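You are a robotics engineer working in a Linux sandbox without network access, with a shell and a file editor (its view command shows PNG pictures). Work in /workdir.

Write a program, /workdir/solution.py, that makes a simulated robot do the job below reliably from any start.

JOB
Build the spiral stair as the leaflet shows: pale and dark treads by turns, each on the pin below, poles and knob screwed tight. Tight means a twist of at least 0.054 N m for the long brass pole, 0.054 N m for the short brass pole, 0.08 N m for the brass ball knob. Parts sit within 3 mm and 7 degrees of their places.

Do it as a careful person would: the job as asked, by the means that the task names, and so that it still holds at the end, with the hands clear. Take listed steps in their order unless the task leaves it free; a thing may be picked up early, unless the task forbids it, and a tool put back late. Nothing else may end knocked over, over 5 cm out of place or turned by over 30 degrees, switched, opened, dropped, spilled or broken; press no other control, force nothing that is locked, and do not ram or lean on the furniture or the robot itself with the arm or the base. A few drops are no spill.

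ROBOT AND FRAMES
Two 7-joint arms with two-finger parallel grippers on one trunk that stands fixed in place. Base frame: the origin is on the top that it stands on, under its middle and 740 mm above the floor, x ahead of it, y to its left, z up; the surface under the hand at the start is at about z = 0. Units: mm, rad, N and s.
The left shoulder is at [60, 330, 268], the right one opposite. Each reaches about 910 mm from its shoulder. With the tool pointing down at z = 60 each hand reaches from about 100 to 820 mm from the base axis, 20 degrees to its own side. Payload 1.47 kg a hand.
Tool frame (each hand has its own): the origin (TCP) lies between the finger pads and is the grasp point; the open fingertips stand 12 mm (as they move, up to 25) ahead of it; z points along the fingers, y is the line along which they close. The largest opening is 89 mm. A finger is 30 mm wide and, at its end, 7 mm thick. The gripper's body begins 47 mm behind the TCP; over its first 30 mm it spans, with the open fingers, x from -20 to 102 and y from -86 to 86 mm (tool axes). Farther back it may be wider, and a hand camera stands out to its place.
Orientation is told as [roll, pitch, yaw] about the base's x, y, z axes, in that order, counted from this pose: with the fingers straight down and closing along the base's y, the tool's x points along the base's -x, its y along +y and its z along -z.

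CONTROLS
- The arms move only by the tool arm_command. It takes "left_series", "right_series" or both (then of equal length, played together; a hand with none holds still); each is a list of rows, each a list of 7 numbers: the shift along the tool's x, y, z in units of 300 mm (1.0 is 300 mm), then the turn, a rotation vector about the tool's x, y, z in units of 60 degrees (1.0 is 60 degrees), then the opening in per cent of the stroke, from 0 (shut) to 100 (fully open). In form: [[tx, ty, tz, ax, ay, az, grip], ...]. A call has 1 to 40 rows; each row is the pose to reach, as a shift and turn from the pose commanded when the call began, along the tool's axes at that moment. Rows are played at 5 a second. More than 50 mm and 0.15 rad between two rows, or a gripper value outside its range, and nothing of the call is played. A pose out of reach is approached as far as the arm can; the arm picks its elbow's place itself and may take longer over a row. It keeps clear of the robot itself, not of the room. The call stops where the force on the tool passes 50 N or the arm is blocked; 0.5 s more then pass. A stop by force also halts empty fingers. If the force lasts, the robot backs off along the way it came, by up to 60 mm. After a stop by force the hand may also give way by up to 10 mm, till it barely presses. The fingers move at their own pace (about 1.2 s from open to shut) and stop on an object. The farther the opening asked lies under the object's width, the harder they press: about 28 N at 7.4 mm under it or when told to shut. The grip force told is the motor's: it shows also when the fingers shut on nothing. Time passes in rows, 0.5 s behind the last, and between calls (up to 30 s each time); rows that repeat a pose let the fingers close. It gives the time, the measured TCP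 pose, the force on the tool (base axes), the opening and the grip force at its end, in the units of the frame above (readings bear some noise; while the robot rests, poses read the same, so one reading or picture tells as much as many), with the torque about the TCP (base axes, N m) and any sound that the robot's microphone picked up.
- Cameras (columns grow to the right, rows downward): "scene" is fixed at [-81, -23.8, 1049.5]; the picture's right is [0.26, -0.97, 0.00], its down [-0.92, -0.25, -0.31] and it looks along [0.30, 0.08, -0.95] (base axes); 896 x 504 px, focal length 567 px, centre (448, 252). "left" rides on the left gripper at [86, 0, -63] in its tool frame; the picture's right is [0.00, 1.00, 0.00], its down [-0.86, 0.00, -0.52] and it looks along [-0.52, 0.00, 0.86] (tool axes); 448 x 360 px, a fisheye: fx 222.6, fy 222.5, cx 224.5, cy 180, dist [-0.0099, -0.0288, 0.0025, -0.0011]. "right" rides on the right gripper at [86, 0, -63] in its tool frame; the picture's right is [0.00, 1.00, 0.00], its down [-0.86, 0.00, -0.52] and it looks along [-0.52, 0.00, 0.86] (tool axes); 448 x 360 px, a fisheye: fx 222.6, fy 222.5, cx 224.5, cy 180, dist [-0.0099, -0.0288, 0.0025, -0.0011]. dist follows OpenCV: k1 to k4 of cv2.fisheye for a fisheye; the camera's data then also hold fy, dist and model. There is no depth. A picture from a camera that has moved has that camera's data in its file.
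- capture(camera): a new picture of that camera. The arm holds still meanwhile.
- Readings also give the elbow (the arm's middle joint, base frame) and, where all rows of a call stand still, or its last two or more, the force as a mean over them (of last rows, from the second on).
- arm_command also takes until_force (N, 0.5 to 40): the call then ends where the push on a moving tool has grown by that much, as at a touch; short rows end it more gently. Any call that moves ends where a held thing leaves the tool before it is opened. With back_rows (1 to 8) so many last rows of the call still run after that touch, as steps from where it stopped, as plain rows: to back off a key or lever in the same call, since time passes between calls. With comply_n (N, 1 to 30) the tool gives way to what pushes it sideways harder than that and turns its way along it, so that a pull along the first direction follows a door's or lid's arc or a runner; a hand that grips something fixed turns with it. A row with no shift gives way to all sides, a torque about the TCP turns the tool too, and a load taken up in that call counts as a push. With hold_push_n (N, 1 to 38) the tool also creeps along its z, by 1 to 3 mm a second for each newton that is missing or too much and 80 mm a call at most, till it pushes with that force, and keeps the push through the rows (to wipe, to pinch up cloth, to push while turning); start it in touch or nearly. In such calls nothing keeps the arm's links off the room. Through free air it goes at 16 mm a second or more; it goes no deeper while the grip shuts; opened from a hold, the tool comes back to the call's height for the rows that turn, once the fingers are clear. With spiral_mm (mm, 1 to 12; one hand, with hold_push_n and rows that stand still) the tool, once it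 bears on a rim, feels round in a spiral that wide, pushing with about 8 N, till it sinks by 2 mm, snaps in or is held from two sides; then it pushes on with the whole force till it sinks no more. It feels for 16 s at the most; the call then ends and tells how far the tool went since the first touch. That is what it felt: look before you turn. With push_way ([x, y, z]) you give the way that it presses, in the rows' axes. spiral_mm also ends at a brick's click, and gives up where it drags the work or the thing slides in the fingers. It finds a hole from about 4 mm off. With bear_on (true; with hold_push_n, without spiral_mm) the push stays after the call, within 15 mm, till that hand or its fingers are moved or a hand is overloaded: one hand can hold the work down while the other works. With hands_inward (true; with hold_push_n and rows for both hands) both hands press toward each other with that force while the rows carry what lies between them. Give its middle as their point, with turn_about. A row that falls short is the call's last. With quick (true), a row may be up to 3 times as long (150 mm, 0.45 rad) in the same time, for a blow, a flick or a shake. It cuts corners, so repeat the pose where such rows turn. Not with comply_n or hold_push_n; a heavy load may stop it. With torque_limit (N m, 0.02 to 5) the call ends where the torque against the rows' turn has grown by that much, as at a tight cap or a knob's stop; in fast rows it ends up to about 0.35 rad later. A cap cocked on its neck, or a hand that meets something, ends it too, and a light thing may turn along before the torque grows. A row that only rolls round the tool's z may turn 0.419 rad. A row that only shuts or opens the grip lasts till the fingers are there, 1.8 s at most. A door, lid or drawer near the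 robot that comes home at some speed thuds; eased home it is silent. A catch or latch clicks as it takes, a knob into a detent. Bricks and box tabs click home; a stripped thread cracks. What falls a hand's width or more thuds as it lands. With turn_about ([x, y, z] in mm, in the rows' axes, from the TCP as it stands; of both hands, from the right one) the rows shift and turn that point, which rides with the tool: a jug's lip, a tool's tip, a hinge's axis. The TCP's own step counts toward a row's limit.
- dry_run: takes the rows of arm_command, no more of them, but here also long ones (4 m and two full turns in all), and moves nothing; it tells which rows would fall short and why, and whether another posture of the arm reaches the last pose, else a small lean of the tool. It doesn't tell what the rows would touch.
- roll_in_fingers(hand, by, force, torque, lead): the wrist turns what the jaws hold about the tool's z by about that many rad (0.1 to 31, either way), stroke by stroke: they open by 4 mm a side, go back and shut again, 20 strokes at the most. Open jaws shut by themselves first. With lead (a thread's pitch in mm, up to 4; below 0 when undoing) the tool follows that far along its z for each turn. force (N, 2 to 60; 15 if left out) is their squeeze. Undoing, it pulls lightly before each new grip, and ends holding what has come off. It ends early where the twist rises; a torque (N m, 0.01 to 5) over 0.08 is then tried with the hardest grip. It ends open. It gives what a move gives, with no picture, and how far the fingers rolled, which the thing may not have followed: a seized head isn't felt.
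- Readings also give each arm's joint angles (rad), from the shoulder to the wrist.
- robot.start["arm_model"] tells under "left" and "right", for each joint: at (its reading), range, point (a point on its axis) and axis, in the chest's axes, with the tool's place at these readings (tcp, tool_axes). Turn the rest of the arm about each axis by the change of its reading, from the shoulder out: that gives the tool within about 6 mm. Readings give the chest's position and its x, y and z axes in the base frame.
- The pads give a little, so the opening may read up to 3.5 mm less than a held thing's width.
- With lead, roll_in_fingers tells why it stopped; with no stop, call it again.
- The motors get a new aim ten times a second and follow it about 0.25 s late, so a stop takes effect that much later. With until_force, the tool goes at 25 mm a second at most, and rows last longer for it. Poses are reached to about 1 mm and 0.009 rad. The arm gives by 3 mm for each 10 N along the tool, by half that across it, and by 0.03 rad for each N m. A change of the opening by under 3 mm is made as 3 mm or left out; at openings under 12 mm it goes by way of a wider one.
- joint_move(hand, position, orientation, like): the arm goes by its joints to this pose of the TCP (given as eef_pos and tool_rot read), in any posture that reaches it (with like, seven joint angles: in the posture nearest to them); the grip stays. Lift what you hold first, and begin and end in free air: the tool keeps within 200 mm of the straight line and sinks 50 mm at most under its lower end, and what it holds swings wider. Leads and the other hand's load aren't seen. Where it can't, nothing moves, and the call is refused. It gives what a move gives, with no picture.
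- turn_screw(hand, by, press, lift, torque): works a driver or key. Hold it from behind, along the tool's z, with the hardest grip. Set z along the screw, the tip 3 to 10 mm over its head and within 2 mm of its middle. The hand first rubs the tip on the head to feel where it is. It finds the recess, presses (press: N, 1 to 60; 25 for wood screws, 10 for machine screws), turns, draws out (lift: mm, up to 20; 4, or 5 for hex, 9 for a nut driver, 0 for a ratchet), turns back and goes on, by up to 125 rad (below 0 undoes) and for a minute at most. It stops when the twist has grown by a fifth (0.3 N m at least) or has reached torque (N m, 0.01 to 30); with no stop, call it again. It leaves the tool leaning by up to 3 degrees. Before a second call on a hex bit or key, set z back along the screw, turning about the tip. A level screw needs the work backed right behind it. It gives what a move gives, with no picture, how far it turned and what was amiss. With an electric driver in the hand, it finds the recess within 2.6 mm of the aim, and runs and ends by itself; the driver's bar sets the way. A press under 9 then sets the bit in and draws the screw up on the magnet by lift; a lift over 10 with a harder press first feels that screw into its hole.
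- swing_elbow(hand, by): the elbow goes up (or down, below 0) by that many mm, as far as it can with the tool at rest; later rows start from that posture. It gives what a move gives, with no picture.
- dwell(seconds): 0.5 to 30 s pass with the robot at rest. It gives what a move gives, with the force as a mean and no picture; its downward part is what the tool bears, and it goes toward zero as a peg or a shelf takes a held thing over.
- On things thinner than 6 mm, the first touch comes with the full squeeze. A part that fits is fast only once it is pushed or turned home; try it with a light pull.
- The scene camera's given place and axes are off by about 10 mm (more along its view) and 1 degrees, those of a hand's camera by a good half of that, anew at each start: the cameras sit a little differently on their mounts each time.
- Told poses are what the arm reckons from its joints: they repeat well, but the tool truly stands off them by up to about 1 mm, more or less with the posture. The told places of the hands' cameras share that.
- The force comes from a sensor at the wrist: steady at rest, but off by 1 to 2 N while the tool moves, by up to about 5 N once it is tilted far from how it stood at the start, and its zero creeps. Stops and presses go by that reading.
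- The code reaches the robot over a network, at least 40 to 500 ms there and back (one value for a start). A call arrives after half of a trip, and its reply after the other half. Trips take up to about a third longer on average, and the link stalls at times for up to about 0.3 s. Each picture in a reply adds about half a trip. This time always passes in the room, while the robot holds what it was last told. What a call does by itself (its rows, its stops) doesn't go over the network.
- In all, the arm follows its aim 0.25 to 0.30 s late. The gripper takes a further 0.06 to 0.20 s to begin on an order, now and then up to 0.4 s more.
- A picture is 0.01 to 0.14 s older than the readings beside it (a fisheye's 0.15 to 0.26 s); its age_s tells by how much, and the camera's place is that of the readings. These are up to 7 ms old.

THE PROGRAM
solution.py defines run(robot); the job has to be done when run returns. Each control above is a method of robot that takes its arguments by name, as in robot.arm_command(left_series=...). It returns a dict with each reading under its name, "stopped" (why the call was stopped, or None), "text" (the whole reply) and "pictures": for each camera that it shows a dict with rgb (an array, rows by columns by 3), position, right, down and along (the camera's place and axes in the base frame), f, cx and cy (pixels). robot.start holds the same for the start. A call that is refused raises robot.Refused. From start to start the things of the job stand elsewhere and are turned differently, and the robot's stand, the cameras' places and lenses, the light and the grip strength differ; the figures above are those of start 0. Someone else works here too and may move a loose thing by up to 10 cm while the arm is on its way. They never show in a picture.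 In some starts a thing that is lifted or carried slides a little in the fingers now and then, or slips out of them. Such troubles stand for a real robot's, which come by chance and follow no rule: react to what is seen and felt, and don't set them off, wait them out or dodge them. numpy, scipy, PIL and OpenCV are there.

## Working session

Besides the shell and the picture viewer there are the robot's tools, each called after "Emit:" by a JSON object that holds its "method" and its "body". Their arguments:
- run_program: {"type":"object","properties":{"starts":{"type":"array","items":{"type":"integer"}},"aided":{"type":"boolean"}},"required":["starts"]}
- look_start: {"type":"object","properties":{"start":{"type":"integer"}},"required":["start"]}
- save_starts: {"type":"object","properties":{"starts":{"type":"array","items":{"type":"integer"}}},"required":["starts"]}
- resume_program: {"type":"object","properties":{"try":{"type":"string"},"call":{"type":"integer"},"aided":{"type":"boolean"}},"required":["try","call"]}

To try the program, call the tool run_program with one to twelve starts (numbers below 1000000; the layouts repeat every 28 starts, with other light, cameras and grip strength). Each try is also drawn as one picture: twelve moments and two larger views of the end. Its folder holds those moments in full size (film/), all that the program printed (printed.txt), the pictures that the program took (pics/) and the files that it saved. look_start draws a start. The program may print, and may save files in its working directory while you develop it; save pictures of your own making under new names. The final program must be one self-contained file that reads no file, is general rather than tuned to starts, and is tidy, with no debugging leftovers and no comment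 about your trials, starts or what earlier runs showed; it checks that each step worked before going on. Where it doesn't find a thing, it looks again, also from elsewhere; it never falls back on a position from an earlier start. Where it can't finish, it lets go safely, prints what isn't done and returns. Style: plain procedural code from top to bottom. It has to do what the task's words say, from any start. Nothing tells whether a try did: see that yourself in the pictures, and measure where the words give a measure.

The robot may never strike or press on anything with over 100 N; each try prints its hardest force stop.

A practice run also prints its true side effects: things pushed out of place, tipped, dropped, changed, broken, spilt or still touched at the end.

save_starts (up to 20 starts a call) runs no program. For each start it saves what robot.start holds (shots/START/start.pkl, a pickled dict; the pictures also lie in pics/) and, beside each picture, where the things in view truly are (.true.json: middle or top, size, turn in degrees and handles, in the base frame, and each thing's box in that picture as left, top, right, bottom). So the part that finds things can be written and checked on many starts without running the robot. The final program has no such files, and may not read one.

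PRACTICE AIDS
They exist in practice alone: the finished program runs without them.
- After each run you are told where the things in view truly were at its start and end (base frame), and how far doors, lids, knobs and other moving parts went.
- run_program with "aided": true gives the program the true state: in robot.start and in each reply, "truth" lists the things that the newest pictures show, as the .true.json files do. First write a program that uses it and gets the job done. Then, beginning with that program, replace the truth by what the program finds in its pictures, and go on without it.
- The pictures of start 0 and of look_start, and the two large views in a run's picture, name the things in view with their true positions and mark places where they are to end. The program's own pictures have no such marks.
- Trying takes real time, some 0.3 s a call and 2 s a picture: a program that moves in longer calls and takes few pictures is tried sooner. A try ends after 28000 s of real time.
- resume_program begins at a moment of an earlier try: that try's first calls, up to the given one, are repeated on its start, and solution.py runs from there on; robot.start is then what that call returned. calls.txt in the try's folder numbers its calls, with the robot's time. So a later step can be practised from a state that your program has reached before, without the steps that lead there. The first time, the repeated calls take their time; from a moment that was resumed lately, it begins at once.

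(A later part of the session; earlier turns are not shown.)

```bash
cd /workdir; cat src/a_shapes.py; cat src/b_vision.py
```

```text
"""Build the model spiral stair: long pole, seven treads, short pole, four treads, landing, knob.

Everything is found with the hand cameras, by laying the parts' outlines over the pictures.
Lengths are in mm, angles in rad. A pose is a pair (position, rotation matrix).
"""
from types import SimpleNamespace as Record

import cv2
import numpy as np
from scipy.spatial.distance import cdist
from scipy.spatial.transform import Rotation

DEG = np.pi / 180
UP = np.array([0.0, 0.0, 1.0])
HANDS = ("right", "left")


class Trouble(Exception):
    """A step that did not work."""


# ---------------------------------------------------------------- poses

def turn(vector):
    """The rotation matrix of a rotation vector."""
    return cv2.Rodrigues(np.asarray(vector, float))[0]


def turn_between(R0, R1):
    """The rotation vector, in base axes, that leads from R0 to R1."""
    return Rotation.from_matrix(R1 @ R0.T).as_rotvec()


def spin(angle):
    return turn(angle * UP)


def wrap(angle):
    return (angle + np.pi) % (2 * np.pi) - np.pi


def heading(R):
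    """The turn about the vertical of a part or a tool, told by its y axis."""
    return np.arctan2(-R[0, 1], R[1, 1])


def lean(R):
    """How far a part is from upright."""
    return np.arccos(np.clip(R[2, 2], -1, 1))


def upright(way):
    """The least turn that points a direction straight up."""
    return Rotation.align_vectors([UP], [way])[0].as_matrix()


def tool_axes(roll, pitch, yaw):
    return Rotation.from_euler("xyz", [roll, pitch, yaw]).as_matrix() @ np.diag([-1.0, 1.0, -1.0])


def chain(a, b):
    return a[0] + a[1] @ b[0], a[1] @ b[1]


def invert(pose):
    return -pose[0] @ pose[1], pose[1].T


def shifted(pose, shift):
    return pose[0] + shift, pose[1]


def outward(pose, points):
    return points @ pose[1].T + pose[0]


def inward(pose, points):
    return (points - pose[0]) @ pose[1]


def polar(radius, degrees):
    return radius * np.cos(degrees * DEG), radius * np.sin(degrees * DEG)


def norm(vectors):
    return np.linalg.norm(vectors, axis=-1)


# ---------------------------------------------------------------- the kit

MAT_TOP = 10.0
SLAB_TOP = 16.7          # over the plinth's foot
BOSS_TOP = 29.0
RISE = 17.0              # of one tread
FIRST_PIN = 120 * DEG    # in the plinth's axes
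STUD = 9.0
BALL_MIDDLE = 19.0       # over the knob's foot
POLE_BODY = {"long pole": 119.0, "short pole": 86.0}
WEDGE = {"tread": 15 * DEG, "landing": 35 * DEG}   # the middle of a step's plate
DROOP = turn([*polar(2.3 * DEG, 130), 0])          # of a step that hangs on the pole


def prism(corners, z0, z1):
    return Record(form="prism", corners=np.array(corners, float), z0=z0, z1=z1)


def block(x0, x1, y0, y1, z0, z1):
    return prism([[x0, y0], [x1, y0], [x1, y1], [x0, y1]], z0, z1)


def rod(xy, r, z0, z1, rims=()):
    return Record(form="rod", xy=np.array(xy, float), r=r, z0=z0, z1=z1, rims=rims)


def rim(xy, r, z):
    return Record(form="rim", xy=np.array(xy, float), r=r, rims=(z,))


def ball(xy, r, z):
    return Record(form="ball", middle=np.array([*xy, z], float), r=r)


def step_shape(end, balusters, height):
    """A hub with a wedge of a plate. The origin is under the hub, the pin's hole lies on x."""
    arc = [polar(68, a) for a in np.linspace(-9.2, end, round(end / 8) + 2)]
    solids = [prism([polar(12, -89)] + arc + [polar(12, end + 80)], 0, 6),
              rod((0, 0), 12, 0, RISE, (0, RISE)), rim((0, 0), 6.4, RISE), rim((57.2, 0), 2.8, 6)]
    for angle in balusters:
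        solids += [rod(polar(63.2, angle), 1.27, 6, height), ball(polar(63.2, angle), 2.3, height)]
    return solids


def pole_shape(body):
    return [rod((0, 0), 6, 0, body - 1.2, (0, body - 1.2)), rod((0, 0), 3, body - 1.2, body + STUD - 0.6, (body + STUD - 0.6,))]


BOSS = [rod((0, 0), 12, SLAB_TOP, BOSS_TOP, (SLAB_TOP, BOSS_TOP)), rod((0, 0), 3, BOSS_TOP, 37.4, (37.4,))]
SHAPES = {
    "boss": BOSS,
    "plinth": [block(-80, 80, -80, 80, 0, SLAB_TOP), *BOSS, rod(polar(57.2, 120), 4.5, SLAB_TOP, BOSS_TOP, (SLAB_TOP, BOSS_TOP)),
               rod(polar(57.2, 120), 2, BOSS_TOP, 34.5)],
    "tread": step_shape(38.8, [10.5], 62.6) + [rod(polar(57.2, 30), 4.5, 6, RISE, (RISE,)), rod(polar(57.2, 30), 2, RISE, 22.5)],
    "landing": step_shape(78.8, [10.5, 31.5, 52.5, 73.5], 69),
    "long pole": pole_shape(POLE_BODY["long pole"]),
    "short pole": pole_shape(POLE_BODY["short pole"]),
    "knob": [rod((0, 0), 9, 0, 11, (0,)), ball((0, 0), 12, BALL_MIDDLE)],
    "holder": [block(-40, 40, -11, 11, 0, 18)],
}


def spheres_of(solids):
    """Spheres (x, y, z, r) that stand in for a shape where clearances are reckoned."""
    found = []
    for s in solids:
        if s.form == "ball":
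            found.append([*s.middle, s.r])
        elif s.form == "rod":
            r = max(s.r, 3)
            found += [[*s.xy, z, r + 1] for z in np.linspace(s.z0 + r / 2, s.z1 - r / 2, int((s.z1 - s.z0) / (1.5 * r)) + 2)]
        elif s.form == "prism":
            r, middle = (s.z1 - s.z0) / 2 + 1, s.corners.mean(0)
            inset = s.corners - (s.corners - middle) / norm(s.corners - middle)[:, None] * r
            for share in np.linspace(1, 0, int(norm(inset - middle).min() / (3 * r)) + 2, endpoint=False):
                ring = middle + share * (inset - middle)
                for a, b in zip(ring, np.roll(ring, -1, 0)):
                    found += [[*xy, (s.z0 + s.z1) / 2, r] for xy in np.linspace(a, b, int(norm(b - a) / (2 * r)) + 1, endpoint=False)]
    return np.array(found)


SPHERES = {kind: spheres_of(solids) for kind, solids in SHAPES.items()}
SPHERES["landing"] = np.vstack([SPHERES["landing"], [[*polar(63.2, a), 65, 5] for a in range(10, 78, 6)]])


def spheres_at(kind, pose):
    return np.c_[outward(pose, SPHERES[kind][:, :3]), SPHERES[kind][:, 3]]


def hand_boxes(width):
    """The gripper with its camera as boxes (x0, x1, y0, y1, z0, z1) in the tool's axes."""
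    half, tip = width / 2, 25 - 13 * (max(width - 30, 0) / 59) ** 2
    finger = [[-10, 10, half, half + 8, tip - 12, tip], [-16, 16, half, half + 13, -45, tip - 6],
              [-8, 8, half, half + 32, -45, tip - 43], [-8, 8, half, min(half + 51, 86), -62, -31]]
    other = [[x0, x1, -y1, -y0, z0, z1] for x0, x1, y0, y1, z0, z1 in finger]
    body = [[-27, 27, -53, 53, -85, -43], [-38, 38, -53, 53, -160, -85], [-53, 0, -18, 18, -120, -77],
            [38, 80, -12, 12, -120, -86], [70, 104, -22, 22, -90, -56]]
    return np.array(finger + other + body, float)


# ---------------------------------------------------------------- pictures

COLOUR_MIX = np.array([[0.3, 0.4, 0.2], [1.5, -1.5, 0], [0.5, 0.5, -1]], np.float32)


def edge_field(colour, floor=1.5):
    """Each pixel's edge direction, as the cosine and sine of its double; strong and weak edges count alike."""
    gx, gy = (cv2.Sobel(colour, cv2.CV_32F, dx, 1 - dx, scale=1 / 8) for dx in (1, 0))
    xx, yy, xy = (gx * gx).sum(2), (gy * gy).sum(2), (gx * gy).sum(2)
    return np.dstack([xx - yy, 2 * xy]) / (cv2.GaussianBlur(xx + yy, (0, 0), 1.0) + (xx + yy) + 2 * floor ** 2)[..., None] * 2


def make_view(picture, arm):
    """A hand camera's picture with all that is needed to lay outlines over it."""
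    rgb = np.asarray(picture["rgb"], np.float32)
    u, _, vt = np.linalg.svd(np.array([picture["right"], picture["down"], picture["along"]], float).T)
    even = cv2.GaussianBlur(16 * np.sqrt(rgb + 4) @ COLOUR_MIX.T, (0, 0), 0.6)
    field = edge_field(even, 2.5)
    view = Record(arm=arm, tool=arm.pose, rgb=rgb, colour=rgb @ COLOUR_MIX.T, even=even, field=field,
                  soft_field=cv2.GaussianBlur(field, (0, 0), 1.3), told=(np.array(picture["position"], float), u @ vt),
                  focus=np.array([picture["f"], picture.get("fy", picture["f"])]), lens=np.array(picture["dist"]),
                  centre=np.array([picture["cx"], picture["cy"]]))
    mount_view(view)
    view.open = np.zeros(rgb.shape[:2], np.uint8)
    cv2.circle(view.open, tuple(int(c) for c in view.centre), 219, 1, -1)
    view.open[:3] = view.open[305:] = 0
    view.brass = np.log((rgb[..., 1] + 6) / (rgb[..., 2] + 6))
    view.brass -= np.median(view.brass[view.open > 0])
    for box in hand_boxes(arm.width)[:8]:
        uv = project(view, outward(view.tool, hand_corners(box[None] + [-1, 1, -1, 1, 0, 1])))
        cv2.fillConvexPoly(view.open, cv2.convexHull(np.round(uv).astype(np.int32)), 0)
    return view


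def mount_view(view):
    view.eye, view.axes = chain(view.told, (view.arm.mount[:3], turn(view.arm.mount[3:])))


def project(view, points):
    X = (points - view.eye) @ view.axes
    r = np.maximum(np.hypot(X[..., 0], X[..., 1]), 1e-9)
    angle = np.arctan2(r, X[..., 2])
    a2, k = np.minimum(angle, 1.35) ** 2, view.lens
    return X[..., :2] * (angle * (1 + a2 * (k[0] + a2 * (k[1] + a2 * (k[2] + a2 * k[3])))) / r)[..., None] * view.focus + view.centre


def sample(image, uv, how=cv2.INTER_LINEAR):
    """An image's values at a table of pixel positions."""
    uv = uv.astype(np.float32)
    return cv2.remap(image, uv[..., 0], uv[..., 1], how)


def in_sight(view, uv):
    return sample(view.open, uv.reshape(-1, uv.shape[-2], 2), cv2.INTER_NEAREST).reshape(uv.shape[:-1]) > 0


# ---------------------------------------------------------------- outlines

def outline(solids, eye, spacing):
    """Points and directions along a shape's edges and silhouettes, as seen from the eye."""
    points, ways = [], []

    def line(a, b):
        a, b = np.array(a, float), np.array(b, float)
        count = int(norm(b - a) / spacing) + 1
        points.append(a + (np.arange(count)[:, None] + 0.5) / count * (b - a))
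        ways.append(np.tile((b - a) / norm(b - a), (count, 1)))

    def ring(middle, r, u, v):
        angles = np.linspace(0, 2 * np.pi, int(2 * np.pi * r / spacing) + 3, endpoint=False)[:, None]
        points.append(middle + r * (np.cos(angles) * u + np.sin(angles) * v))
        ways.append(np.cos(angles) * v - np.sin(angles) * u)

    for s in solids:
        if s.form == "prism":
            for a, b in zip(s.corners, np.roll(s.corners, -1, 0)):
                line([*a, s.z0], [*b, s.z0])
                line([*a, s.z1], [*b, s.z1])
        elif s.form == "ball":
            sight = (eye - s.middle) / norm(eye - s.middle)
            u = np.cross(sight, [0.02, 0.01, 1])
            sine = s.r / norm(eye - s.middle)
            ring(s.middle + sight * s.r * sine, s.r * np.sqrt(1 - sine ** 2), u / norm(u), np.cross(sight, u) / norm(u))
        else:
            for z in s.rims:
                ring(np.array([*s.xy, z]), s.r, *np.eye(3)[:2])
            toward = eye[:2] - s.xy
            if s.form == "rod" and norm(toward) > s.r:
                for angle in np.arctan2(toward[1], toward[0]) + np.array([-1, 1]) * np.arccos(s.r / norm(toward)):
                    xy = s.xy + polar(s.r, angle / DEG)
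                    line([*xy, s.z0], [*xy, s.z1])
    return np.vstack(points), np.vstack(ways)


def hidden(solids, points, eye, grow):
    """Which points a shape, grown by that much, hides from the eye."""
    sight, out = eye - points, np.zeros(len(points), bool)
    climb = np.where(abs(sight[:, 2]) < 1e-9, 1e-9, sight[:, 2])
    for s in solids:
        if s.form == "ball":
            t = np.clip(((s.middle - points) * sight).sum(1) / (sight * sight).sum(1), 0, 1)
            out |= norm(points + t[:, None] * sight - s.middle) < s.r + grow
        elif s.form != "rim":
            ta, tb = (s.z0 - grow - points[:, 2]) / climb, (s.z1 + grow - points[:, 2]) / climb
            first, last = np.maximum(np.minimum(ta, tb), 0), np.minimum(np.maximum(ta, tb), 1)
            if s.form == "rod":
                offset, way = points[:, :2] - s.xy, sight[:, :2]
                t = np.clip(-(offset * way).sum(1) / np.maximum((way * way).sum(1), 1e-9), first, np.maximum(first, last))
                out |= (first < last) & (norm(offset + t[:, None] * way) < s.r + grow)
            else:
                sides = np.roll(s.corners, -1, 0) - s.corners
                normals = sides[:, ::-1] * [1, -1] / norm(sides)[:, None]
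                rate = sight[:, :2] @ normals.T
                rate[abs(rate) < 1e-9] = 1e-9
                t = ((normals * s.corners).sum(1) + grow - points[:, :2] @ normals.T) / rate
                out |= np.maximum(first, np.where(rate < 0, t, 0).max(1)) < np.minimum(last, np.where(rate > 0, t, 1).min(1))
    return out


def seen_edges(view, group, pose, blockers=()):
    """The visible edge points of a group of (kind, pose within the group), with their pixels and normals."""
    members = [(kind, chain(pose, inner)) for kind, inner in group]
    points, ways = [], []
    for kind, where in members:
        eye = inward(where, view.eye)
        p, w = outline(SHAPES[kind], eye, max(norm(eye) / 110, 1.0))
        own = ~hidden(SHAPES[kind], p, eye, -0.12)
        p, w = outward(where, p[own]), w[own] @ where[1].T
        free = np.ones(len(p), bool)
        for other_kind, other in members + list(blockers):
            if other is not where:
                free &= ~hidden(SHAPES[other_kind], inward(other, p), inward(other, view.eye), 0.3)
        points.append(p[free])
        ways.append(w[free])
    points, ways = np.vstack(points), np.vstack(ways)
    if not len(points):
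        return points, points[:, :2], points[:, :2]
    uv = project(view, points)
    along = project(view, points + 0.1 * ways) - uv
    keep = in_sight(view, uv) & (norm(along) * norm(points - view.eye) > 0.03 * view.focus[0])
    return points[keep], uv[keep], along[keep, ::-1] * [1, -1] / norm(along[keep])[:, None]


def nearest_edges(view, uv, normals, reach):
    """How many pixels along each normal the picture's edge lies, and how much that counts."""
    steps = np.arange(-reach - 1, reach + 1.01, 0.5)
    lines = uv[:, None] + steps[:, None] * normals[:, None]
    aside = 0.8 * normals[:, None, ::-1] * [-1, 1]
    profile = sum(sample(view.colour, lines + k * aside, cv2.INTER_CUBIC) for k in (-1, 0, 1)) / 3
    slope = norm(profile[:, 2:] - profile[:, :-2])
    peaks = np.where((slope[:, 1:-1] >= slope[:, 2:]) & (slope[:, 1:-1] > slope[:, :-2]), slope[:, 1:-1], 0)
    best = (peaks * np.exp(-0.5 * (steps[2:-2] / (0.8 * reach)) ** 2)).argmax(1)
    before, top, after = (slope[np.arange(len(uv)), best + k] for k in range(3))
    offsets = steps[best + 2] + 0.25 * (before - after) / np.minimum(before - 2 * top + after, -1e-6)
    return np.where(peaks.max(1) > 0, offsets, 0), np.clip((np.where(peaks.max(1) > 0, top, 0) - 3) / 20, 0, 1)


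def pixel_rates(view, points, normals):
    """How far each point's picture moves along its normal for a mm along x, y and z."""
    uv = project(view, points)
    return np.stack([((project(view, points + 0.1 * e) - uv) * normals).sum(1) / 0.1 for e in np.eye(3)], 1)


def agreement(field, uv, normals):
    """How well the picture's edges at these pixels run the way the outline does, from -1 to 1."""
    values = sample(field, uv.reshape(-1, uv.shape[-2], 2)).reshape(uv.shape)
    return values[..., 0] * (normals[..., 0] ** 2 - normals[..., 1] ** 2) + values[..., 1] * 2 * normals[..., 0] * normals[..., 1]


def lowest(kind, R):
    """How far over its origin a part's lowest point lies when it is turned like this."""
    return (outline(SHAPES[kind], 1e4 * R[0], 2.0)[0] @ R[2]).min()


def alone(kind):
    return [(kind, (np.zeros(3), np.eye(3)))]


def quality(views, group, pose, blockers=()):
    """The share of an outline that the pictures bear out."""
    total, count = 0.0, 20
    for view in views:
        _, uv, normals = seen_edges(view, group, pose, blockers)
        if len(uv):
            total, count = total + agreement(view.field, uv, normals).sum(), count + len(uv)
    return total / count


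def fit(views, group, pose, freedom, reaches=(5, 3, 2, 1.5), blockers=(), expected=None):
    """Shift and turn an outline onto the pictures' edges. Freedom is how far from the expected pose
    it may be along and about x, y and z."""
    expected = expected or pose
    pull = np.diag(0.5 / np.array(freedom, float) ** 2)
    for reach in reaches:
        rows, offsets, weights = [np.zeros((0, 6))], [[]], [[]]
        for view in views:
            points, uv, normals = seen_edges(view, group, pose, blockers)
            if len(points):
                rates = pixel_rates(view, points, normals)
                offset, weight = nearest_edges(view, uv, normals, reach)
                rows.append(np.c_[rates, np.cross(points - pose[0], rates)])
                offsets.append(offset)
                weights.append(weight)
        J, offsets, weights = np.vstack(rows), np.concatenate(offsets), np.concatenate(weights)
        back, change = np.r_[expected[0] - pose[0], turn_between(pose[1], expected[1])], np.zeros(6)
        for width in (2, 1, 0.5, 0.5):
            w = weights / (1 + ((offsets - J @ change) / max(width * reach / 3, 0.3)) ** 2)
            change = np.linalg.solve(J.T @ (J * w[:, None]) + pull, J.T @ (w * offsets) + pull @ back)
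        pose = pose[0] + change[:3], turn(change[3:]) @ pose[1]
    return pose


def likeliest(views, kind, poses, count):
    """The few of many poses whose outlines lie best on the pictures, none much like another."""
    places, turns = np.array([p for p, _ in poses]), np.array([R for _, R in poses])
    points, ways = FACES[kind]
    points, ways = places[:, None] + points @ turns.transpose(0, 2, 1), ways @ turns.transpose(0, 2, 1)
    scores = 0
    for view in views:
        uv = project(view, points)
        along = project(view, points + 0.1 * ways) - uv
        normals = along[..., ::-1] * [1, -1] / np.maximum(norm(along), 1e-9)[..., None]
        scores = scores + (agreement(view.soft_field, uv, normals) * in_sight(view, uv)).sum(1)
    chosen = []
    for _ in range(count):
        best = scores.argmax()
        chosen.append(poses[best])
        scores[norm(points - points[best]).max(1) < 5] = -np.inf
    return chosen


def upper_edges(solids):
    """The edges that show from above, with thin rods as lines: enough to compare many poses quickly."""
    eye = np.array([1.0, 1.0, 1e4])
    points, ways = outline([s for s in solids if s.form != "ball"], eye, 4.0)
    keep = ~hidden(solids, points, eye, -0.12) & (points[:, 2] > 1) & (ways[:, 2] < 0.5)
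    rods = [[*s.xy, z] for s in solids if s.form == "rod" and s.r < 2 for z in np.arange(s.z0 + 6, s.z1, 6)]
    return np.vstack([points[keep], *rods]), np.vstack([ways[keep], *[UP] * len(rods)])


FACES = {kind: upper_edges(SHAPES[kind]) for kind in ("plinth", "tread", "landing")}


# ---------------------------------------------------------------- finding the parts

GOOD = 0.56   # the quality at which an outline counts as found
CELL = 1.5    # of the plans that are searched for round and for brass things
FLOORS = np.array([0, MAT_TOP, MAT_TOP + SLAB_TOP])   # what things stand on: bench, mat, plinth
LEVEL = (50, 50, 0.3, 0.002, 0.002, 1)
LOOSE = (50, 50, 10, 0.2, 0.2, 1)
KNOB_LYING = turn([0, 81 * DEG, 0])


def ring_kernel(radii):
    y, x = np.mgrid[-11:12, -11:12] * CELL
    band = sum(np.exp(-0.5 * ((np.hypot(x, y) - r) / 1.1) ** 2) / r for r in radii)
    angle = 2 * np.arctan2(y, x)
    return [(band * wave(angle) / band.sum()).astype(np.float32) for wave in (np.cos, np.sin)]


def plan(views, area, z, radii=None):
    """Over an area (x0, x1, y0, y1) at a height: how well rings of these radii show, or else how brassy it is."""
    x, y = np.meshgrid(np.arange(area[0], area[1], CELL), np.arange(area[2], area[3], CELL))
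    cells = np.dstack([x, y, np.full_like(x, z)])
    total, weights = np.zeros(x.shape), np.full(x.shape, 0.3)
    for view in views:
        uv = project(view, cells)
        slant = norm(cells[..., :2] - view.eye[:2]) / (view.eye[2] - z)
        weight = cv2.erode(in_sight(view, uv).astype(np.uint8), np.ones((9, 9))) * np.clip(1.5 - slant, 0, 1) ** 2
        if radii:
            field = edge_field(sample(view.even, uv), 2.5)
            value = sum(cv2.filter2D(field[..., i], -1, kernel) for i, kernel in enumerate(ring_kernel(radii)))
        else:
            value = cv2.erode(cv2.GaussianBlur(sample(view.brass, uv), (0, 0), 1), np.ones((3, 3)))
        total, weights = total + weight * value, weights + weight
    return total / weights


def peaks(values, area, count):
    """The places of a plan's highest peaks."""
    values = values.astype(np.float32)
    rows, columns = np.nonzero(values == cv2.dilate(values, np.ones((15, 15))))
    order = np.argsort(-values[rows, columns])[:count]
    return np.c_[area[0] + columns[order] * CELL, area[2] + rows[order] * CELL]


def best_views(views, point, count=3):
    """The views that show a point and its surroundings best."""
    around = point + np.array([[0, 0, 0], [0, 0, 0], [35, 0, 0], [-35, 0, 0], [0, 35, 0], [0, -35, 0]])
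    merits = [in_sight(v, project(v, around)).mean() ** 2 * (v.eye - point)[2] / norm(v.eye - point) ** 2 for v in views]
    return [views[i] for i in np.argsort(merits)[::-1][:count] if merits[i] > 0.25 * max(merits)]


def best_fit(views, kind, guesses, freedom, blockers=()):
    """The part that comes of the best of several guesses."""
    poses = [fit(views, alone(kind), guess, freedom, blockers=blockers) for guess in guesses]
    marks = [quality(views, alone(kind), pose, blockers) for pose in poses]
    return Record(kind=kind, pose=poses[int(np.argmax(marks))], quality=max(marks))


def outlines(parts):
    return [(part.kind, part.pose) for part in parts]


def middle_of(part):
    return outward(part.pose, SPHERES[part.kind][:, :3].mean(0))


def apart(parts):
    """These parts, without those that lie where an earlier one does."""
    return [part for i, part in enumerate(parts) if all(norm(middle_of(part) - middle_of(other)) > 10 for other in parts[:i])]


def find_stair(views, area, group):
    """The plinth with what has been built on it: its pose and its quality."""
    top = MAT_TOP + BOSS_TOP + RISE * sum(kind in WEDGE for kind, _ in group)
    found = [(None, 0.0)]
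    for xy in peaks(plan(views, area, top, [12]) + plan(views, area, top), area, 6):
        near = best_views(views, np.array([*xy, 30]), 1)
        guesses = [(np.array([*xy, MAT_TOP]), spin(a)) for a in np.arange(0, 360, 2) * DEG]
        for guess in likeliest(near, "plinth", guesses, 5) if near else ():
            pose = fit(near, group, guess, (50, 50, 5, 0.02, 0.02, 1))
            found.append((pose, quality(near, group, pose)))
    return max(found, key=lambda entry: entry[1])


def finger_edges(view):
    """Points along the silhouettes of the wide open fingers, with their pixels and normals."""
    edges = np.array([[[-15, 44.75, -22], [-15, 44.75, 6]], [[-11, 44.4, 10], [11, 44.4, 10]],
                      [[15, 46, 10.2], [15, 50, 10.2]], [[15, 52, 7], [15, 52, -2]]])
    lines = [np.linspace(*edge * [1, side, 1], int(norm(edge[1] - edge[0])) + 2) for edge in edges for side in (1, -1)]
    points, ahead = (outward(view.tool, np.vstack([line[part] for line in lines])) for part in (slice(-1), slice(1, None)))
    uv = project(view, points)
    along = project(view, ahead) - uv
    return points, uv, along[:, ::-1] * [1, -1] / norm(along)[:, None]


def calibrate(views, plinth):
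    """Work out how a hand's camera really sits, from its fingers and from the plinth as seen from several sides.
    Returns the plinth's pose."""
    arm, sightings = views[0].arm, []
    for view in views:
        guesses = [shifted(plinth, [dx, dy, 0]) for dx in range(-20, 21, 2) for dy in range(-20, 21, 2)]
        seen = best_fit([view], "plinth", likeliest([view], "plinth", guesses, 2), (50, 50, 8, 0.02, 0.02, 0.05))
        points, uv, normals = seen_edges(view, alone("plinth"), seen.pose)
        if len(uv) > 150 and seen.quality > 0.45:
            offsets, weights = nearest_edges(view, uv, normals, 1.5)
            sightings.append((view, inward(seen.pose, points), uv + offsets[:, None] * normals, normals, weights))
    if len(sightings) < 2:
        raise Trouble(f"the {arm.name} camera does not make out the plinth")
    pose = np.array([*plinth[0][:2], MAT_TOP]), spin(heading(plinth[1]))
    pull = np.diag([0, 0, 0] + [0.1] * 3 + [3e4] * 3)
    for width, finger_reach in ((20, 0), (5, 0), (2, 0), (1, 0), (3, 7), (2, 5), (1, 3), (0.6, 2), (0.5, 2), (0.5, 2)):
        measured = []
        for view, own, targets, normals, weights in sightings:
            points = outward(pose, own)
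            measured.append((view, points, normals, ((targets - project(view, points)) * normals).sum(1), weights, 1))
        for view in views if finger_reach else ():
            points, uv, normals = finger_edges(view)
            measured.append((view, points, normals, *nearest_edges(view, uv, normals, finger_reach), 0))
        matrix, wish = pull, -pull @ np.r_[0, 0, 0, arm.mount]
        for view, points, normals, offsets, weights, on_plinth in measured:
            rates = pixel_rates(view, points, normals)
            J = np.c_[on_plinth * rates[:, :2], on_plinth * np.cross(points - pose[0], rates)[:, 2],
                      -rates @ view.axes, -np.cross(points - view.eye, rates) @ view.axes]
            w = weights / (1 + (offsets / width) ** 2)
            matrix, wish = matrix + J.T @ (J * w[:, None]), wish + J.T @ (w * offsets)
        change = np.linalg.solve(matrix, wish)
        pose, arm.mount = (pose[0] + [*change[:2], 0], spin(change[2]) @ pose[1]), arm.mount + change[3:]
        for view in views:
            mount_view(view)
    return pose


LEANS = [np.eye(3)] + [turn(np.array([*polar(size * DEG, way), 0])) for size in (9, 17) for way in range(0, 360, 60)]


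def step_at(views, top, kinds, blockers):
    """The tread or landing whose hub's top is about here."""
    near, found = best_views(views, top), []
    for kind in kinds if near else ():
        guesses = [(top - RISE * tip[:, 2], tip @ spin(a)) for a in np.arange(0, 360, 4) * DEG for tip in LEANS]
        found.append(best_fit(near, kind, likeliest(near, kind, guesses, 2), LOOSE, blockers))
    return max(found, key=lambda part: part.quality, default=None)


def brightness(views, part):
    """How light a step's plate is against the rest of the pictures."""
    spots = outward(part.pose, np.array([[*polar(r, a), 6] for r in (24, 32, 40, 48) for a in (2, 10, 18, 26)]))
    values = []
    for view in best_views(views, spots.mean(0)):
        uv = project(view, spots)
        seen = in_sight(view, uv)
        if seen.any():
            values.append(np.median(sample(view.rgb, uv[None])[0, seen, 1]) / np.median(view.rgb[view.open > 0, 1]))
    return np.median(values) if values else np.nan


def find_steps(views, area, built, count):
    """What looks like an upright tread or landing in an area, the likeliest first."""
    layers = {z: plan(views, area, z, [6.4, 12]) for z in RISE + np.array([0, MAT_TOP / 2, MAT_TOP])}
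    found = []
    for xy in peaks(np.max(list(layers.values()), 0), area, count):
        cell = int(round((xy[1] - area[2]) / CELL)), int(round((xy[0] - area[0]) / CELL))
        top = np.array([*xy, max(layers, key=lambda z: layers[z][cell])])
        if all(norm(xy - part.pose[0][:2]) > 20 for part in built + [part for part in found if part.quality > GOOD]):
            found += filter(None, [step_at(views, top, ("tread", "landing"), outlines(built))])
    return apart(sorted(found, key=lambda part: -part.quality))


def knob_at(views, spot, blockers=()):
    """The knob, standing or lying, that is about here."""
    floor = FLOORS[abs(FLOORS + 12 - spot[2]).argmin()]
    turns = [np.eye(3)] + [spin(a) @ KNOB_LYING for a in np.arange(0, 360, 20) * DEG]
    guesses = [(np.array([*(spot - along * R[:, 2])[:2], floor - lowest("knob", R)]), R) for R in turns for along in (12, BALL_MIDDLE)]
    return best_fit(views, "knob", guesses, (8, 8, 0.1, 0.002, 0.002, 0.3), blockers)


def find_knob(views, area, known, blockers):
    found = []
    for z in FLOORS[:2] + 12:
        for xy in peaks(plan(views, area, z) + plan(views, area, z, [12]), area, 5):
            spot = np.array([*xy, z])
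            near = best_views(views, spot)
            if near and all(sphere_gap(spheres_at(part.kind, part.pose), np.array([[*spot, 0]])) > 3 for part in known):
                found.append(knob_at(near, spot, blockers))
    return max(found, key=lambda part: part.quality, default=None)


def is_brass(views, pole):
    """Whether there is brass all along a supposed pole."""
    axis = outward(pole.pose, np.linspace(25, POLE_BODY[pole.kind] - 5, 10)[:, None] * UP)
    votes = []
    for view in best_views(views, axis[5], 4):
        uv = project(view, axis)
        seen = in_sight(view, uv)
        votes.append(seen * np.where(sample(cv2.dilate(cv2.blur(view.brass, (3, 3)), np.ones((3, 3))), uv[None])[0] > 0.55, 1, -1))
    return bool(votes) and (np.sum(votes, 0) >= 0).mean() > 0.85


def find_pole(views, area, kind, known, blockers):
    """A pole that stands upright."""
    found = []
    for xy in peaks(np.min([plan(views, area, z) for z in (45, 65, 85)], 0), area, 10):
        near = best_views(views, np.array([*xy, 80]), 4)
        if near and all(norm(xy - part.pose[0][:2]) > 11 for part in known):
            guesses = [(np.array([*(xy + shift), MAT_TOP]), np.eye(3)) for shift in ((0, 0), (4, 0), (-4, 0), (0, 4), (0, -4))]
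            foot = best_fit(near, kind, guesses, (8, 8, 1, 0.005, 0.005, 0.001), blockers).pose[0]
            guesses = [(np.array([*foot[:2], z]), np.eye(3)) for z in (*FLOORS, MAT_TOP + 6)]
            found.append(best_fit(near, kind, guesses, (8, 8, 1, 0.005, 0.005, 0.001), blockers))
    return max((pole for pole in found if pole.quality > 0.35 and is_brass(views, pole)), key=lambda pole: pole.quality, default=None)
```

```bash
cd /workdir; cat src/b2_fallen.py; cat src/c_motion.py
```

```text
# ---------------------------------------------------------------- finding a part that has fallen

VOXEL = 3.0
VOLUME = (46, 100, 100)   # cells along z, y and x


def directions(count):
    """Unit vectors spread evenly from straight up to straight down."""
    z, angle = np.linspace(1, -1, count), np.arange(count) * np.pi * (3 - np.sqrt(5))
    return np.c_[np.sqrt(1 - z * z) * np.cos(angle), np.sqrt(1 - z * z) * np.sin(angle), z]


WAYS = directions(70)[:35]


def evidence(views, corner, known):
    """For each cell of a volume and each of WAYS: how well the pictures show an edge there that runs that way
    and belongs to no known part."""
    cells = corner + VOXEL * np.indices(VOLUME).reshape(3, -1).T[:, ::-1]
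    total, count = np.zeros((len(WAYS), len(cells)), np.float32), np.full(len(cells), 0.7, np.float32)
    for view in views:
        field = edge_field(view.even, 4.0) * view.open[..., None]
        for kind, pose in known:
            for u, v in np.round(seen_edges(view, alone(kind), pose)[1]).astype(int):
                field[v - 2:v + 3, u - 2:u + 3] = 0
        waves = [(np.cos(a), np.sin(a)) for a in np.arange(12) * 30 * DEG]
        maps = np.array([cv2.GaussianBlur(cv2.dilate(np.clip(-field @ wave, 0, 1) ** 2, np.ones((4, 4))), (0, 0), 1.2) for wave in waves])
        uv = project(view, cells)
        seen = np.flatnonzero(in_sight(view, uv.reshape(-1, VOLUME[2], 2)))
        u, v = np.ceil(uv[seen]).astype(int).T
        rates = np.array([project(view, cells[seen] + e) - uv[seen] for e in np.eye(3)], np.float32).T
        for layer, way in zip(total, WAYS.astype(np.float32)):
            along = rates @ way
            layer[seen] += maps[np.round(np.arctan2(along[1], along[0]) / (15 * DEG)).astype(int) % 12, v, u]
        count[seen] += 1
    return (255 * total / count).astype(np.uint16)


def squared_up(pose):
    """The same pose of a round part, with its x axis pointing as far down as it can."""
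    axis = pose[1][:, 2]
    return pose[0], spin(np.arctan2(axis[1], axis[0])) @ turn([0, lean(pose[1]), 0])


def find_fallen(views, kind, spot, known):
    """A part within 100 mm of a spot, however it lies, or None."""
    corner = np.array([*(spot - VOXEL * np.array(VOLUME[1:]) / 2), 0])
    volume = evidence(best_views(views, np.array([*spot, 30]), 5), corner, known)
    strides, span, found = np.array([1, VOLUME[2], VOLUME[1] * VOLUME[2]]), 15 * VOLUME[1] * VOLUME[2], []
    for up in directions(280) if kind in WEDGE else [turn([0, -a * DEG, 0])[:, 2] for a in range(0 if kind == "knob" else 54, 121, 6)]:
        eye = 1e4 * (up + 0.2 * upright(up)[0])
        points, ways = outline(SHAPES[kind], eye, 2.0)
        low = (points @ up).min()
        keep = np.flatnonzero(~hidden(SHAPES[kind], points, eye, -0.12) & (points @ up < low + 85))
        keep = keep[np.linspace(0, len(keep) - 1, 60).astype(int)]
        for R in [spin(a) @ upright(up) for a in np.arange(0, 360, 12 if kind in WEDGE else 5) * DEG]:
            turned = points[keep] @ R.T
            least = np.array([*turned[:, :2].min(0), low])
            steps = np.round((turned - least) / VOXEL).astype(int)
            scores = np.zeros(span, np.uint16)
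            for layer, offset in zip(abs(ways[keep] @ R.T @ WAYS.T).argmax(1), steps @ strides):
                scores += volume[layer, offset:offset + span]
            scores = scores.reshape(-1, *VOLUME[1:])[:, :VOLUME[1] - steps[:, 1].max(), :VOLUME[2] - steps[:, 0].max()]
            best = np.unravel_index(scores.argmax(), scores.shape)
            found.append((int(scores[best]), corner + VOXEL * np.array(best[::-1]) - least, R))
    guesses = []
    for _, p, R in sorted(found, key=lambda entry: -entry[0])[:400]:
        if len(guesses) < 16 and not any(at_pose((p, R), guess, 8, 0.3) for guess in guesses):
            guesses.append((p, R))
    parts = [best_fit(best_views(views, guess[0], 4), kind, [guess], (20, 20, 20, 0.3, 0.3, 0.3), known) for guess in guesses]
    part = max((part for part in parts if part.quality > GOOD and (kind not in POLE_BODY or is_brass(views, part))),
               key=lambda part: part.quality, default=None)
    if part and kind == "knob":
        part = knob_at(best_views(views, part.pose[0], 4), outward(part.pose, BALL_MIDDLE * UP), known)
    if part and kind in POLE_BODY:
        part.pose = squared_up(part.pose)
    return part
# ---------------------------------------------------------------- the arms and the room round them

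def make_arm(start, name):
    model, chest = start["arm_model"][name], np.array(start["chest position"])
    axes = np.array(model["axis"], float)
    u, _, vt = np.linalg.svd(np.array(model["tool_axes"], float).T)
    return Record(name=name, side=1 if name == "right" else -1, at=np.array(model["at"]), limits=np.array(model["range"]),
                  points=np.array(model["point"]) + chest, axes=axes / norm(axes)[:, None],
                  tool=(np.array(model["tcp"]) + chest, u @ vt), mount=np.zeros(6), grip=100.0, held=None, parked=False)


def forward(arm, q):
    """The tool's pose and the joints' points and axes at these joint angles."""
    shift, R, points, axes = np.zeros(3), np.eye(3), [], []
    for point, axis, change in zip(arm.points, arm.axes, q - arm.at):
        points.append(R @ point + shift)
        axes.append(R @ axis)
        step = turn(axis * change)
        shift, R = shift + R @ (point - step @ point), R @ step
    return chain((shift, R), arm.tool), np.array(points), np.array(axes)


def solve(arm, pose, q, free=range(7)):
    """The joint angles nearest to q that reach a pose, or None."""
    q, free = np.array(q, float), list(free)
    for _ in range(30):
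        (p, R), points, axes = forward(arm, q)
        error = np.r_[(pose[0] - p) / 300, turn_between(R, pose[1])]
        if norm(error) < 2e-3:
            return q
        J = np.c_[np.cross(axes, p - points) / 300, axes].T[:, free]
        change = J.T @ np.linalg.solve(J @ J.T + 1e-4 * np.eye(6), error)
        q[free] += change * min(1, 0.5 / abs(change).max())
    return None


def posture(arm, pose):
    """The joint angles with the elbow up that reach a pose, or None."""
    wrist = pose[0] - 250 * pose[1][:, 2] - arm.points[0]
    bearing = np.arctan2(wrist[1], wrist[0])
    guess = [bearing * arm.side, 0.2, 0, 1.8, 0, 1.2, arm.side * (bearing - heading(pose[1]) - np.pi)]
    q = solve(arm, pose, guess, (0, 1, 3, 4, 5, 6))
    if q is not None:
        q[6] = wrap(q[6])
    return q


def within_limits(arm, q, margin):
    return q is not None and bool(np.all((q > arm.limits[:, 0] + margin) & (q < arm.limits[:, 1] - margin)))


def link_spheres(arm, q):
    """Spheres over the arm: seven on the column and upper arm, then the elbow, forearm and wrist."""
    (tcp, R), points, axes = forward(arm, q)
    shoulder, elbow, wrist, flange = points[1], points[3], points[5], tcp - 160 * R[:, 2]
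    forearm = axes[4] * np.sign(axes[4] @ (wrist - elbow))
    links = [(shoulder * [1, 1, 0], shoulder - 90 * UP, 4, 66), (shoulder, (shoulder + elbow) / 2, 3, 78),
             ((shoulder + 3 * elbow) / 4, elbow, 2, 78), (wrist - 250 * forearm, wrist, 6, 56),
             (flange - 95 * R[:, 2], flange - 10 * R[:, 2], 3, 50)]
    return np.array([[*middle, r] for a, b, n, r in links for middle in np.linspace(a, b, n)])


def hand_corners(boxes):
    return np.vstack([boxes[:, [i, j, k]] for i in (0, 1) for j in (2, 3) for k in (4, 5)])


def box_gap(boxes, spheres):
    beyond = np.maximum(boxes[:, 0::2] - spheres[:, None, :3], spheres[:, None, :3] - boxes[:, 1::2])
    return (norm(np.maximum(beyond, 0)) + np.minimum(beyond.max(2), 0) - spheres[:, 3:]).min()


def sphere_gap(a, b):
    return (cdist(a[:, :3], b[:, :3]) - a[:, 3:] - b[:, 3]).min()


def bench_round(x, y):
    """What the arms keep out of round a plinth at (x, y): boxes, and the leaning leaflet with its side edges."""
    far = 2000
    boxes = [[-far, far, -far, far, -far, -3],                          # the bench
             [x - 135, x + 205, y - 405, y + 405, -far, MAT_TOP - 3],   # the mat
             [x + 385, far, -far, far, -far, far],                      # the wall behind
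             [-far, far, -far, y - 650, -far, far],                     # the wall on the right
             [x + 200, far, -far, far, 590, far],                       # the shelf
             [x - 150, far, y + 450, far, -far, 45],                    # cloths beside the mat
             [x - 150, far, y + 490, far, -far, 100],
             [x - 100, far, -far, y - 425, -far, 60],
             [-far, 70, -50, 50, -far, 95], [-far, 20, -40, 40, -far, far]]   # the scene camera's post
    edges = [[x + 221 + 0.485 * up, y + side, 0.875 * up, 7] for side in (-236, 220) for up in range(0, 310, 12)]
    return Record(boxes=np.array(boxes, float), edges=np.array(edges), middle=np.array([x, y]))


def partner(job, arm):
    return job.arms[HANDS[arm.name == "right"]]


def things(job):
    return job.built + job.loose + job.fixtures


def obstacles(job, arm, without=()):
    """Spheres over the things that stand about and over the other arm."""
    other = partner(job, arm)
    hand = outward(other.aim, np.array([[0, 0, 0], [0, -35, -50], [0, 35, -50], [60, 0, -80], [-10, 0, -110]], float))
    parts = [spheres_at(part.kind, part.pose) for part in things(job) if not any(part is out for out in (arm.held, *without))]
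    return np.vstack(parts + [job.bench.edges, link_spheres(other, other.q) + [0, 0, 0, 40], np.c_[hand, np.full(5, 70)]])


def clearance(job, arm, q, pose, width, cloud, load=None):
    """The smallest gap round the arm, its hand and the hand's load (spheres in the tool's axes)."""
    boxes, links = hand_boxes(width), link_spheres(arm, q)
    corners = outward(pose, hand_corners(boxes))
    probes = np.vstack([np.c_[corners, np.zeros(len(corners))], links[6:]])
    near = np.vstack([cloud[norm(cloud[:, :3] - pose[0]) < 200 + cloud[:, 3]], links[:7] + [0, 0, 0, 10]])
    gaps = [box_gap(boxes, np.c_[inward(pose, near[:, :3]), near[:, 3]]), sphere_gap(links[6:], cloud),
            sphere_gap(links[13:], links[:6]) + 20]
    if load is not None:
        carried = np.c_[outward(pose, load[:, :3]), load[:, 3]]
        probes = np.vstack([probes, carried])
        gaps.append(sphere_gap(carried, near))
    x, y, z = (probes[:, :3] - [*job.bench.middle, 0]).T
    gaps.append((np.max([(215 - x) * 0.875 + z * 0.485, z - 270, y - 225, -241 - y], 0) - probes[:, 3]).min())   # the leaflet
    probes[:len(corners), 2] += 4 * (inward(pose, corners)[:, 2] > 0)   # the fingertips may come close to the bench
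    return min(*gaps, box_gap(job.bench.boxes, probes))


# ---------------------------------------------------------------- moving

def take_readings(job, reply):
    for arm in job.arms.values():
        arm.pose = np.array(reply[arm.name + "_eef_pos"], float), tool_axes(*reply[arm.name + "_tool_rot"])
        arm.q = np.array(reply[arm.name + "_joint angles"], float)
        arm.width = reply[arm.name + "_gripper_width"]
        arm.force = np.array(reply[arm.name + "_ft_force"], float)
        arm.moment = np.array(reply[arm.name + "_moment"], float)
    return reply


def at_pose(a, b, mm=3.0, angle=0.025):
    return norm(a[0] - b[0]) < mm and norm(turn_between(a[1], b[1])) < angle


def sweep(start, end, step=40.0):
    """Poses along the straight way from start to end, a row apart."""
    shift, swing = end[0] - start[0], turn_between(start[1], end[1])
    rows = int(max(norm(shift) / step, norm(swing) / 0.13)) + 1
    return [(start[0] + share * shift, turn(share * swing) @ start[1]) for share in np.arange(1, rows + 1) / rows]


def after_moving(job, arm, reply):
    take_readings(job, reply)
    arm.parked = False
    if arm.held and "left the tool" in (reply["stopped"] or ""):
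        arm.aim = arm.pose
        raise Trouble(f"the {release(arm).kind} slipped out of the fingers")
    return reply


def release(arm):
    """Note that the hand no longer holds its part, and where that was."""
    part, arm.held = arm.held, None
    part.pose = chain(arm.pose, arm.in_hand)
    return part


def play(job, arm, poses, **options):
    """Send poses to an arm as rows. Returns why it stopped, or None."""
    while poses:
        batch, poses = poses[:40], poses[40:]
        rows = [[*(inward(arm.aim, p) / 300), *(turn_between(arm.aim[1], R) @ arm.aim[1] / (60 * DEG)), arm.grip] for p, R in batch]
        reply = after_moving(job, arm, job.robot.arm_command(**{arm.name + "_series": np.array(rows).tolist()}, **options))
        if reply["stopped"] or not at_pose(arm.pose, batch[-1], 5.0, 0.04):
            arm.aim = arm.pose
            return reply["stopped"] or "it fell short"
        arm.aim = batch[-1]
    return None


def move(job, arm, pose, step=40.0):
    """A straight move through free air, which ends at rest."""
    stopped = play(job, arm, sweep(arm.aim, pose, step) + [pose] * 2)
    if stopped:
        raise Trouble(f"the {arm.name} arm stopped: {stopped}")


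def feel(job, arm, pose, force, step=4.0):
    """A straight move that ends at a touch. Returns whether something stopped it."""
    return play(job, arm, sweep(arm.aim, pose, step), until_force=force) is not None


def set_grip(job, arm, percent):
    arm.grip = float(percent)
    play(job, arm, [arm.aim] * 3)


def line_gap(job, arm, q, poses, width, cloud, load=None):
    """The smallest gap along poses that are played as rows, and the joint angles at their end."""
    gap = np.inf
    for pose in poses:
        q = solve(arm, pose, q)
        if not within_limits(arm, q, 0.03) or np.hypot(q[1], q[5]) < 0.3:   # shoulder and wrist both straight: singular
            return -np.inf, None
        gap = min(gap, clearance(job, arm, q, pose, width, cloud, load))
    return gap, q


def crowding(job, arm, stops, width, cloud, load, least, margin, worst):
    """How much a way through these joint angles comes within a margin of things; endless if that is worse than
    the worst, or where less than the least gap is left."""
    total = 0.0
    for a, b in zip(stops, stops[1:]):
        done, length = 0.0, abs(b - a).max()
        while done < length:
            q = a + (b - a) * done / length
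            gap = clearance(job, arm, q, forward(arm, q)[0], width, cloud, load) if within_limits(arm, q, 0.05) else -np.inf
            stride = np.clip(gap / 400, 0.015, 0.08)
            done, total = done + stride, total + stride * max(margin - gap, 0) ** 2
            if gap < least or total >= worst:
                return np.inf
    return total


def find_route(job, arm, goal, least=5.0, margin=0.0):
    """The lowest way to a pose that keeps a margin, or else the roomiest: straight up, across by the joints,
    straight down. None if there is none."""
    cloud, width = obstacles(job, arm), max(arm.width, arm.grip * 0.89)
    load = None if arm.held is None else spheres_at(arm.held.kind, arm.in_hand)
    q_goal = posture(arm, goal)
    if not within_limits(arm, q_goal, 0.08):
        return None
    at_start, at_goal = (clearance(job, arm, q, pose, width, cloud, load) - 3 for q, pose in ((arm.q, arm.aim), (q_goal, goal)))
    best, worst = None, np.inf
    for height in [goal[0][2]] + [h for h in range(120, 481, 40) if h > goal[0][2] + 10]:
        top, over = (shifted(pose, max(height - pose[0][2], 0) * UP) for pose in (arm.aim, goal))
        rising, q_top = line_gap(job, arm, arm.q, sweep(arm.aim, top, 25), width, cloud, load)
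        q_over = posture(arm, over)
        if rising < min(at_start, 3) or not within_limits(arm, q_over, 0.08):
            continue
        if line_gap(job, arm, q_over, sweep(over, goal, 25), width, cloud, load)[0] < np.clip(at_goal, 1, 3):
            continue
        for via in ([], [(q_top + q_over) / 2 + [0, -0.35, 0, 0.25, 0, 0, 0]]):
            stops = [q_top] + via + [q_over]
            cost = crowding(job, arm, stops, width, cloud, load, min(least, at_start) if margin else least, margin, 0.8 * worst)
            if cost == 0:
                return top, stops, over
            if cost < worst:
                best, worst = (top, stops, over), cost
    return best


def travel(job, arm, goal, detour=True):
    """Bring a hand, with what it holds, to a pose in free air; by way of its resting place if need be."""
    route = find_route(job, arm, goal, 2.0, 15.0)
    if route is None and detour:
        travel(job, arm, rest_pose(job, arm), False)
        return travel(job, arm, goal, False)
    if route is None:
        raise Trouble(f"no clear way for the {arm.name} arm")
    top, stops, over = route
    if not at_pose(arm.aim, top):
        move(job, arm, top)
    hops = [q for a, b in zip(stops, stops[1:]) for q in np.linspace(a, b, int(abs(b - a).max() / 1.3) + 2)[1:]]
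    for q, pose in zip(hops, [forward(arm, q)[0] for q in hops[:-1]] + [over]):
        angles = Rotation.from_matrix(pose[1] @ tool_axes(0, 0, 0).T).as_euler("xyz")
        try:
            reply = job.robot.joint_move(hand=arm.name, position=pose[0].tolist(), orientation=angles.tolist(), like=q.tolist())
        except job.robot.Refused as refusal:
            raise Trouble(f"the {arm.name} arm cannot go there: {refusal}")
        after_moving(job, arm, reply)
        arm.aim = pose if at_pose(arm.pose, pose) else arm.pose
        if reply["stopped"]:
            raise Trouble(f"the {arm.name} arm stopped: {reply['stopped']}")
    move(job, arm, goal)


def camera_over(xy, height, pitch, yaw):
    """The tool's pose that puts its camera at a height over a spot."""
    R = tool_axes(0, pitch, yaw)
    return np.array([*xy, height]) - R @ [86, 0, -63], R


def rest_pose(job, arm):
    x, y = job.bench.middle
    return np.array([x + 5, y - arm.side * 400, 250]), tool_axes(0, 0, -arm.side * 130 * DEG)


def park(job, arm):
    if not arm.parked:
        travel(job, arm, rest_pose(job, arm))
        arm.parked = True
```

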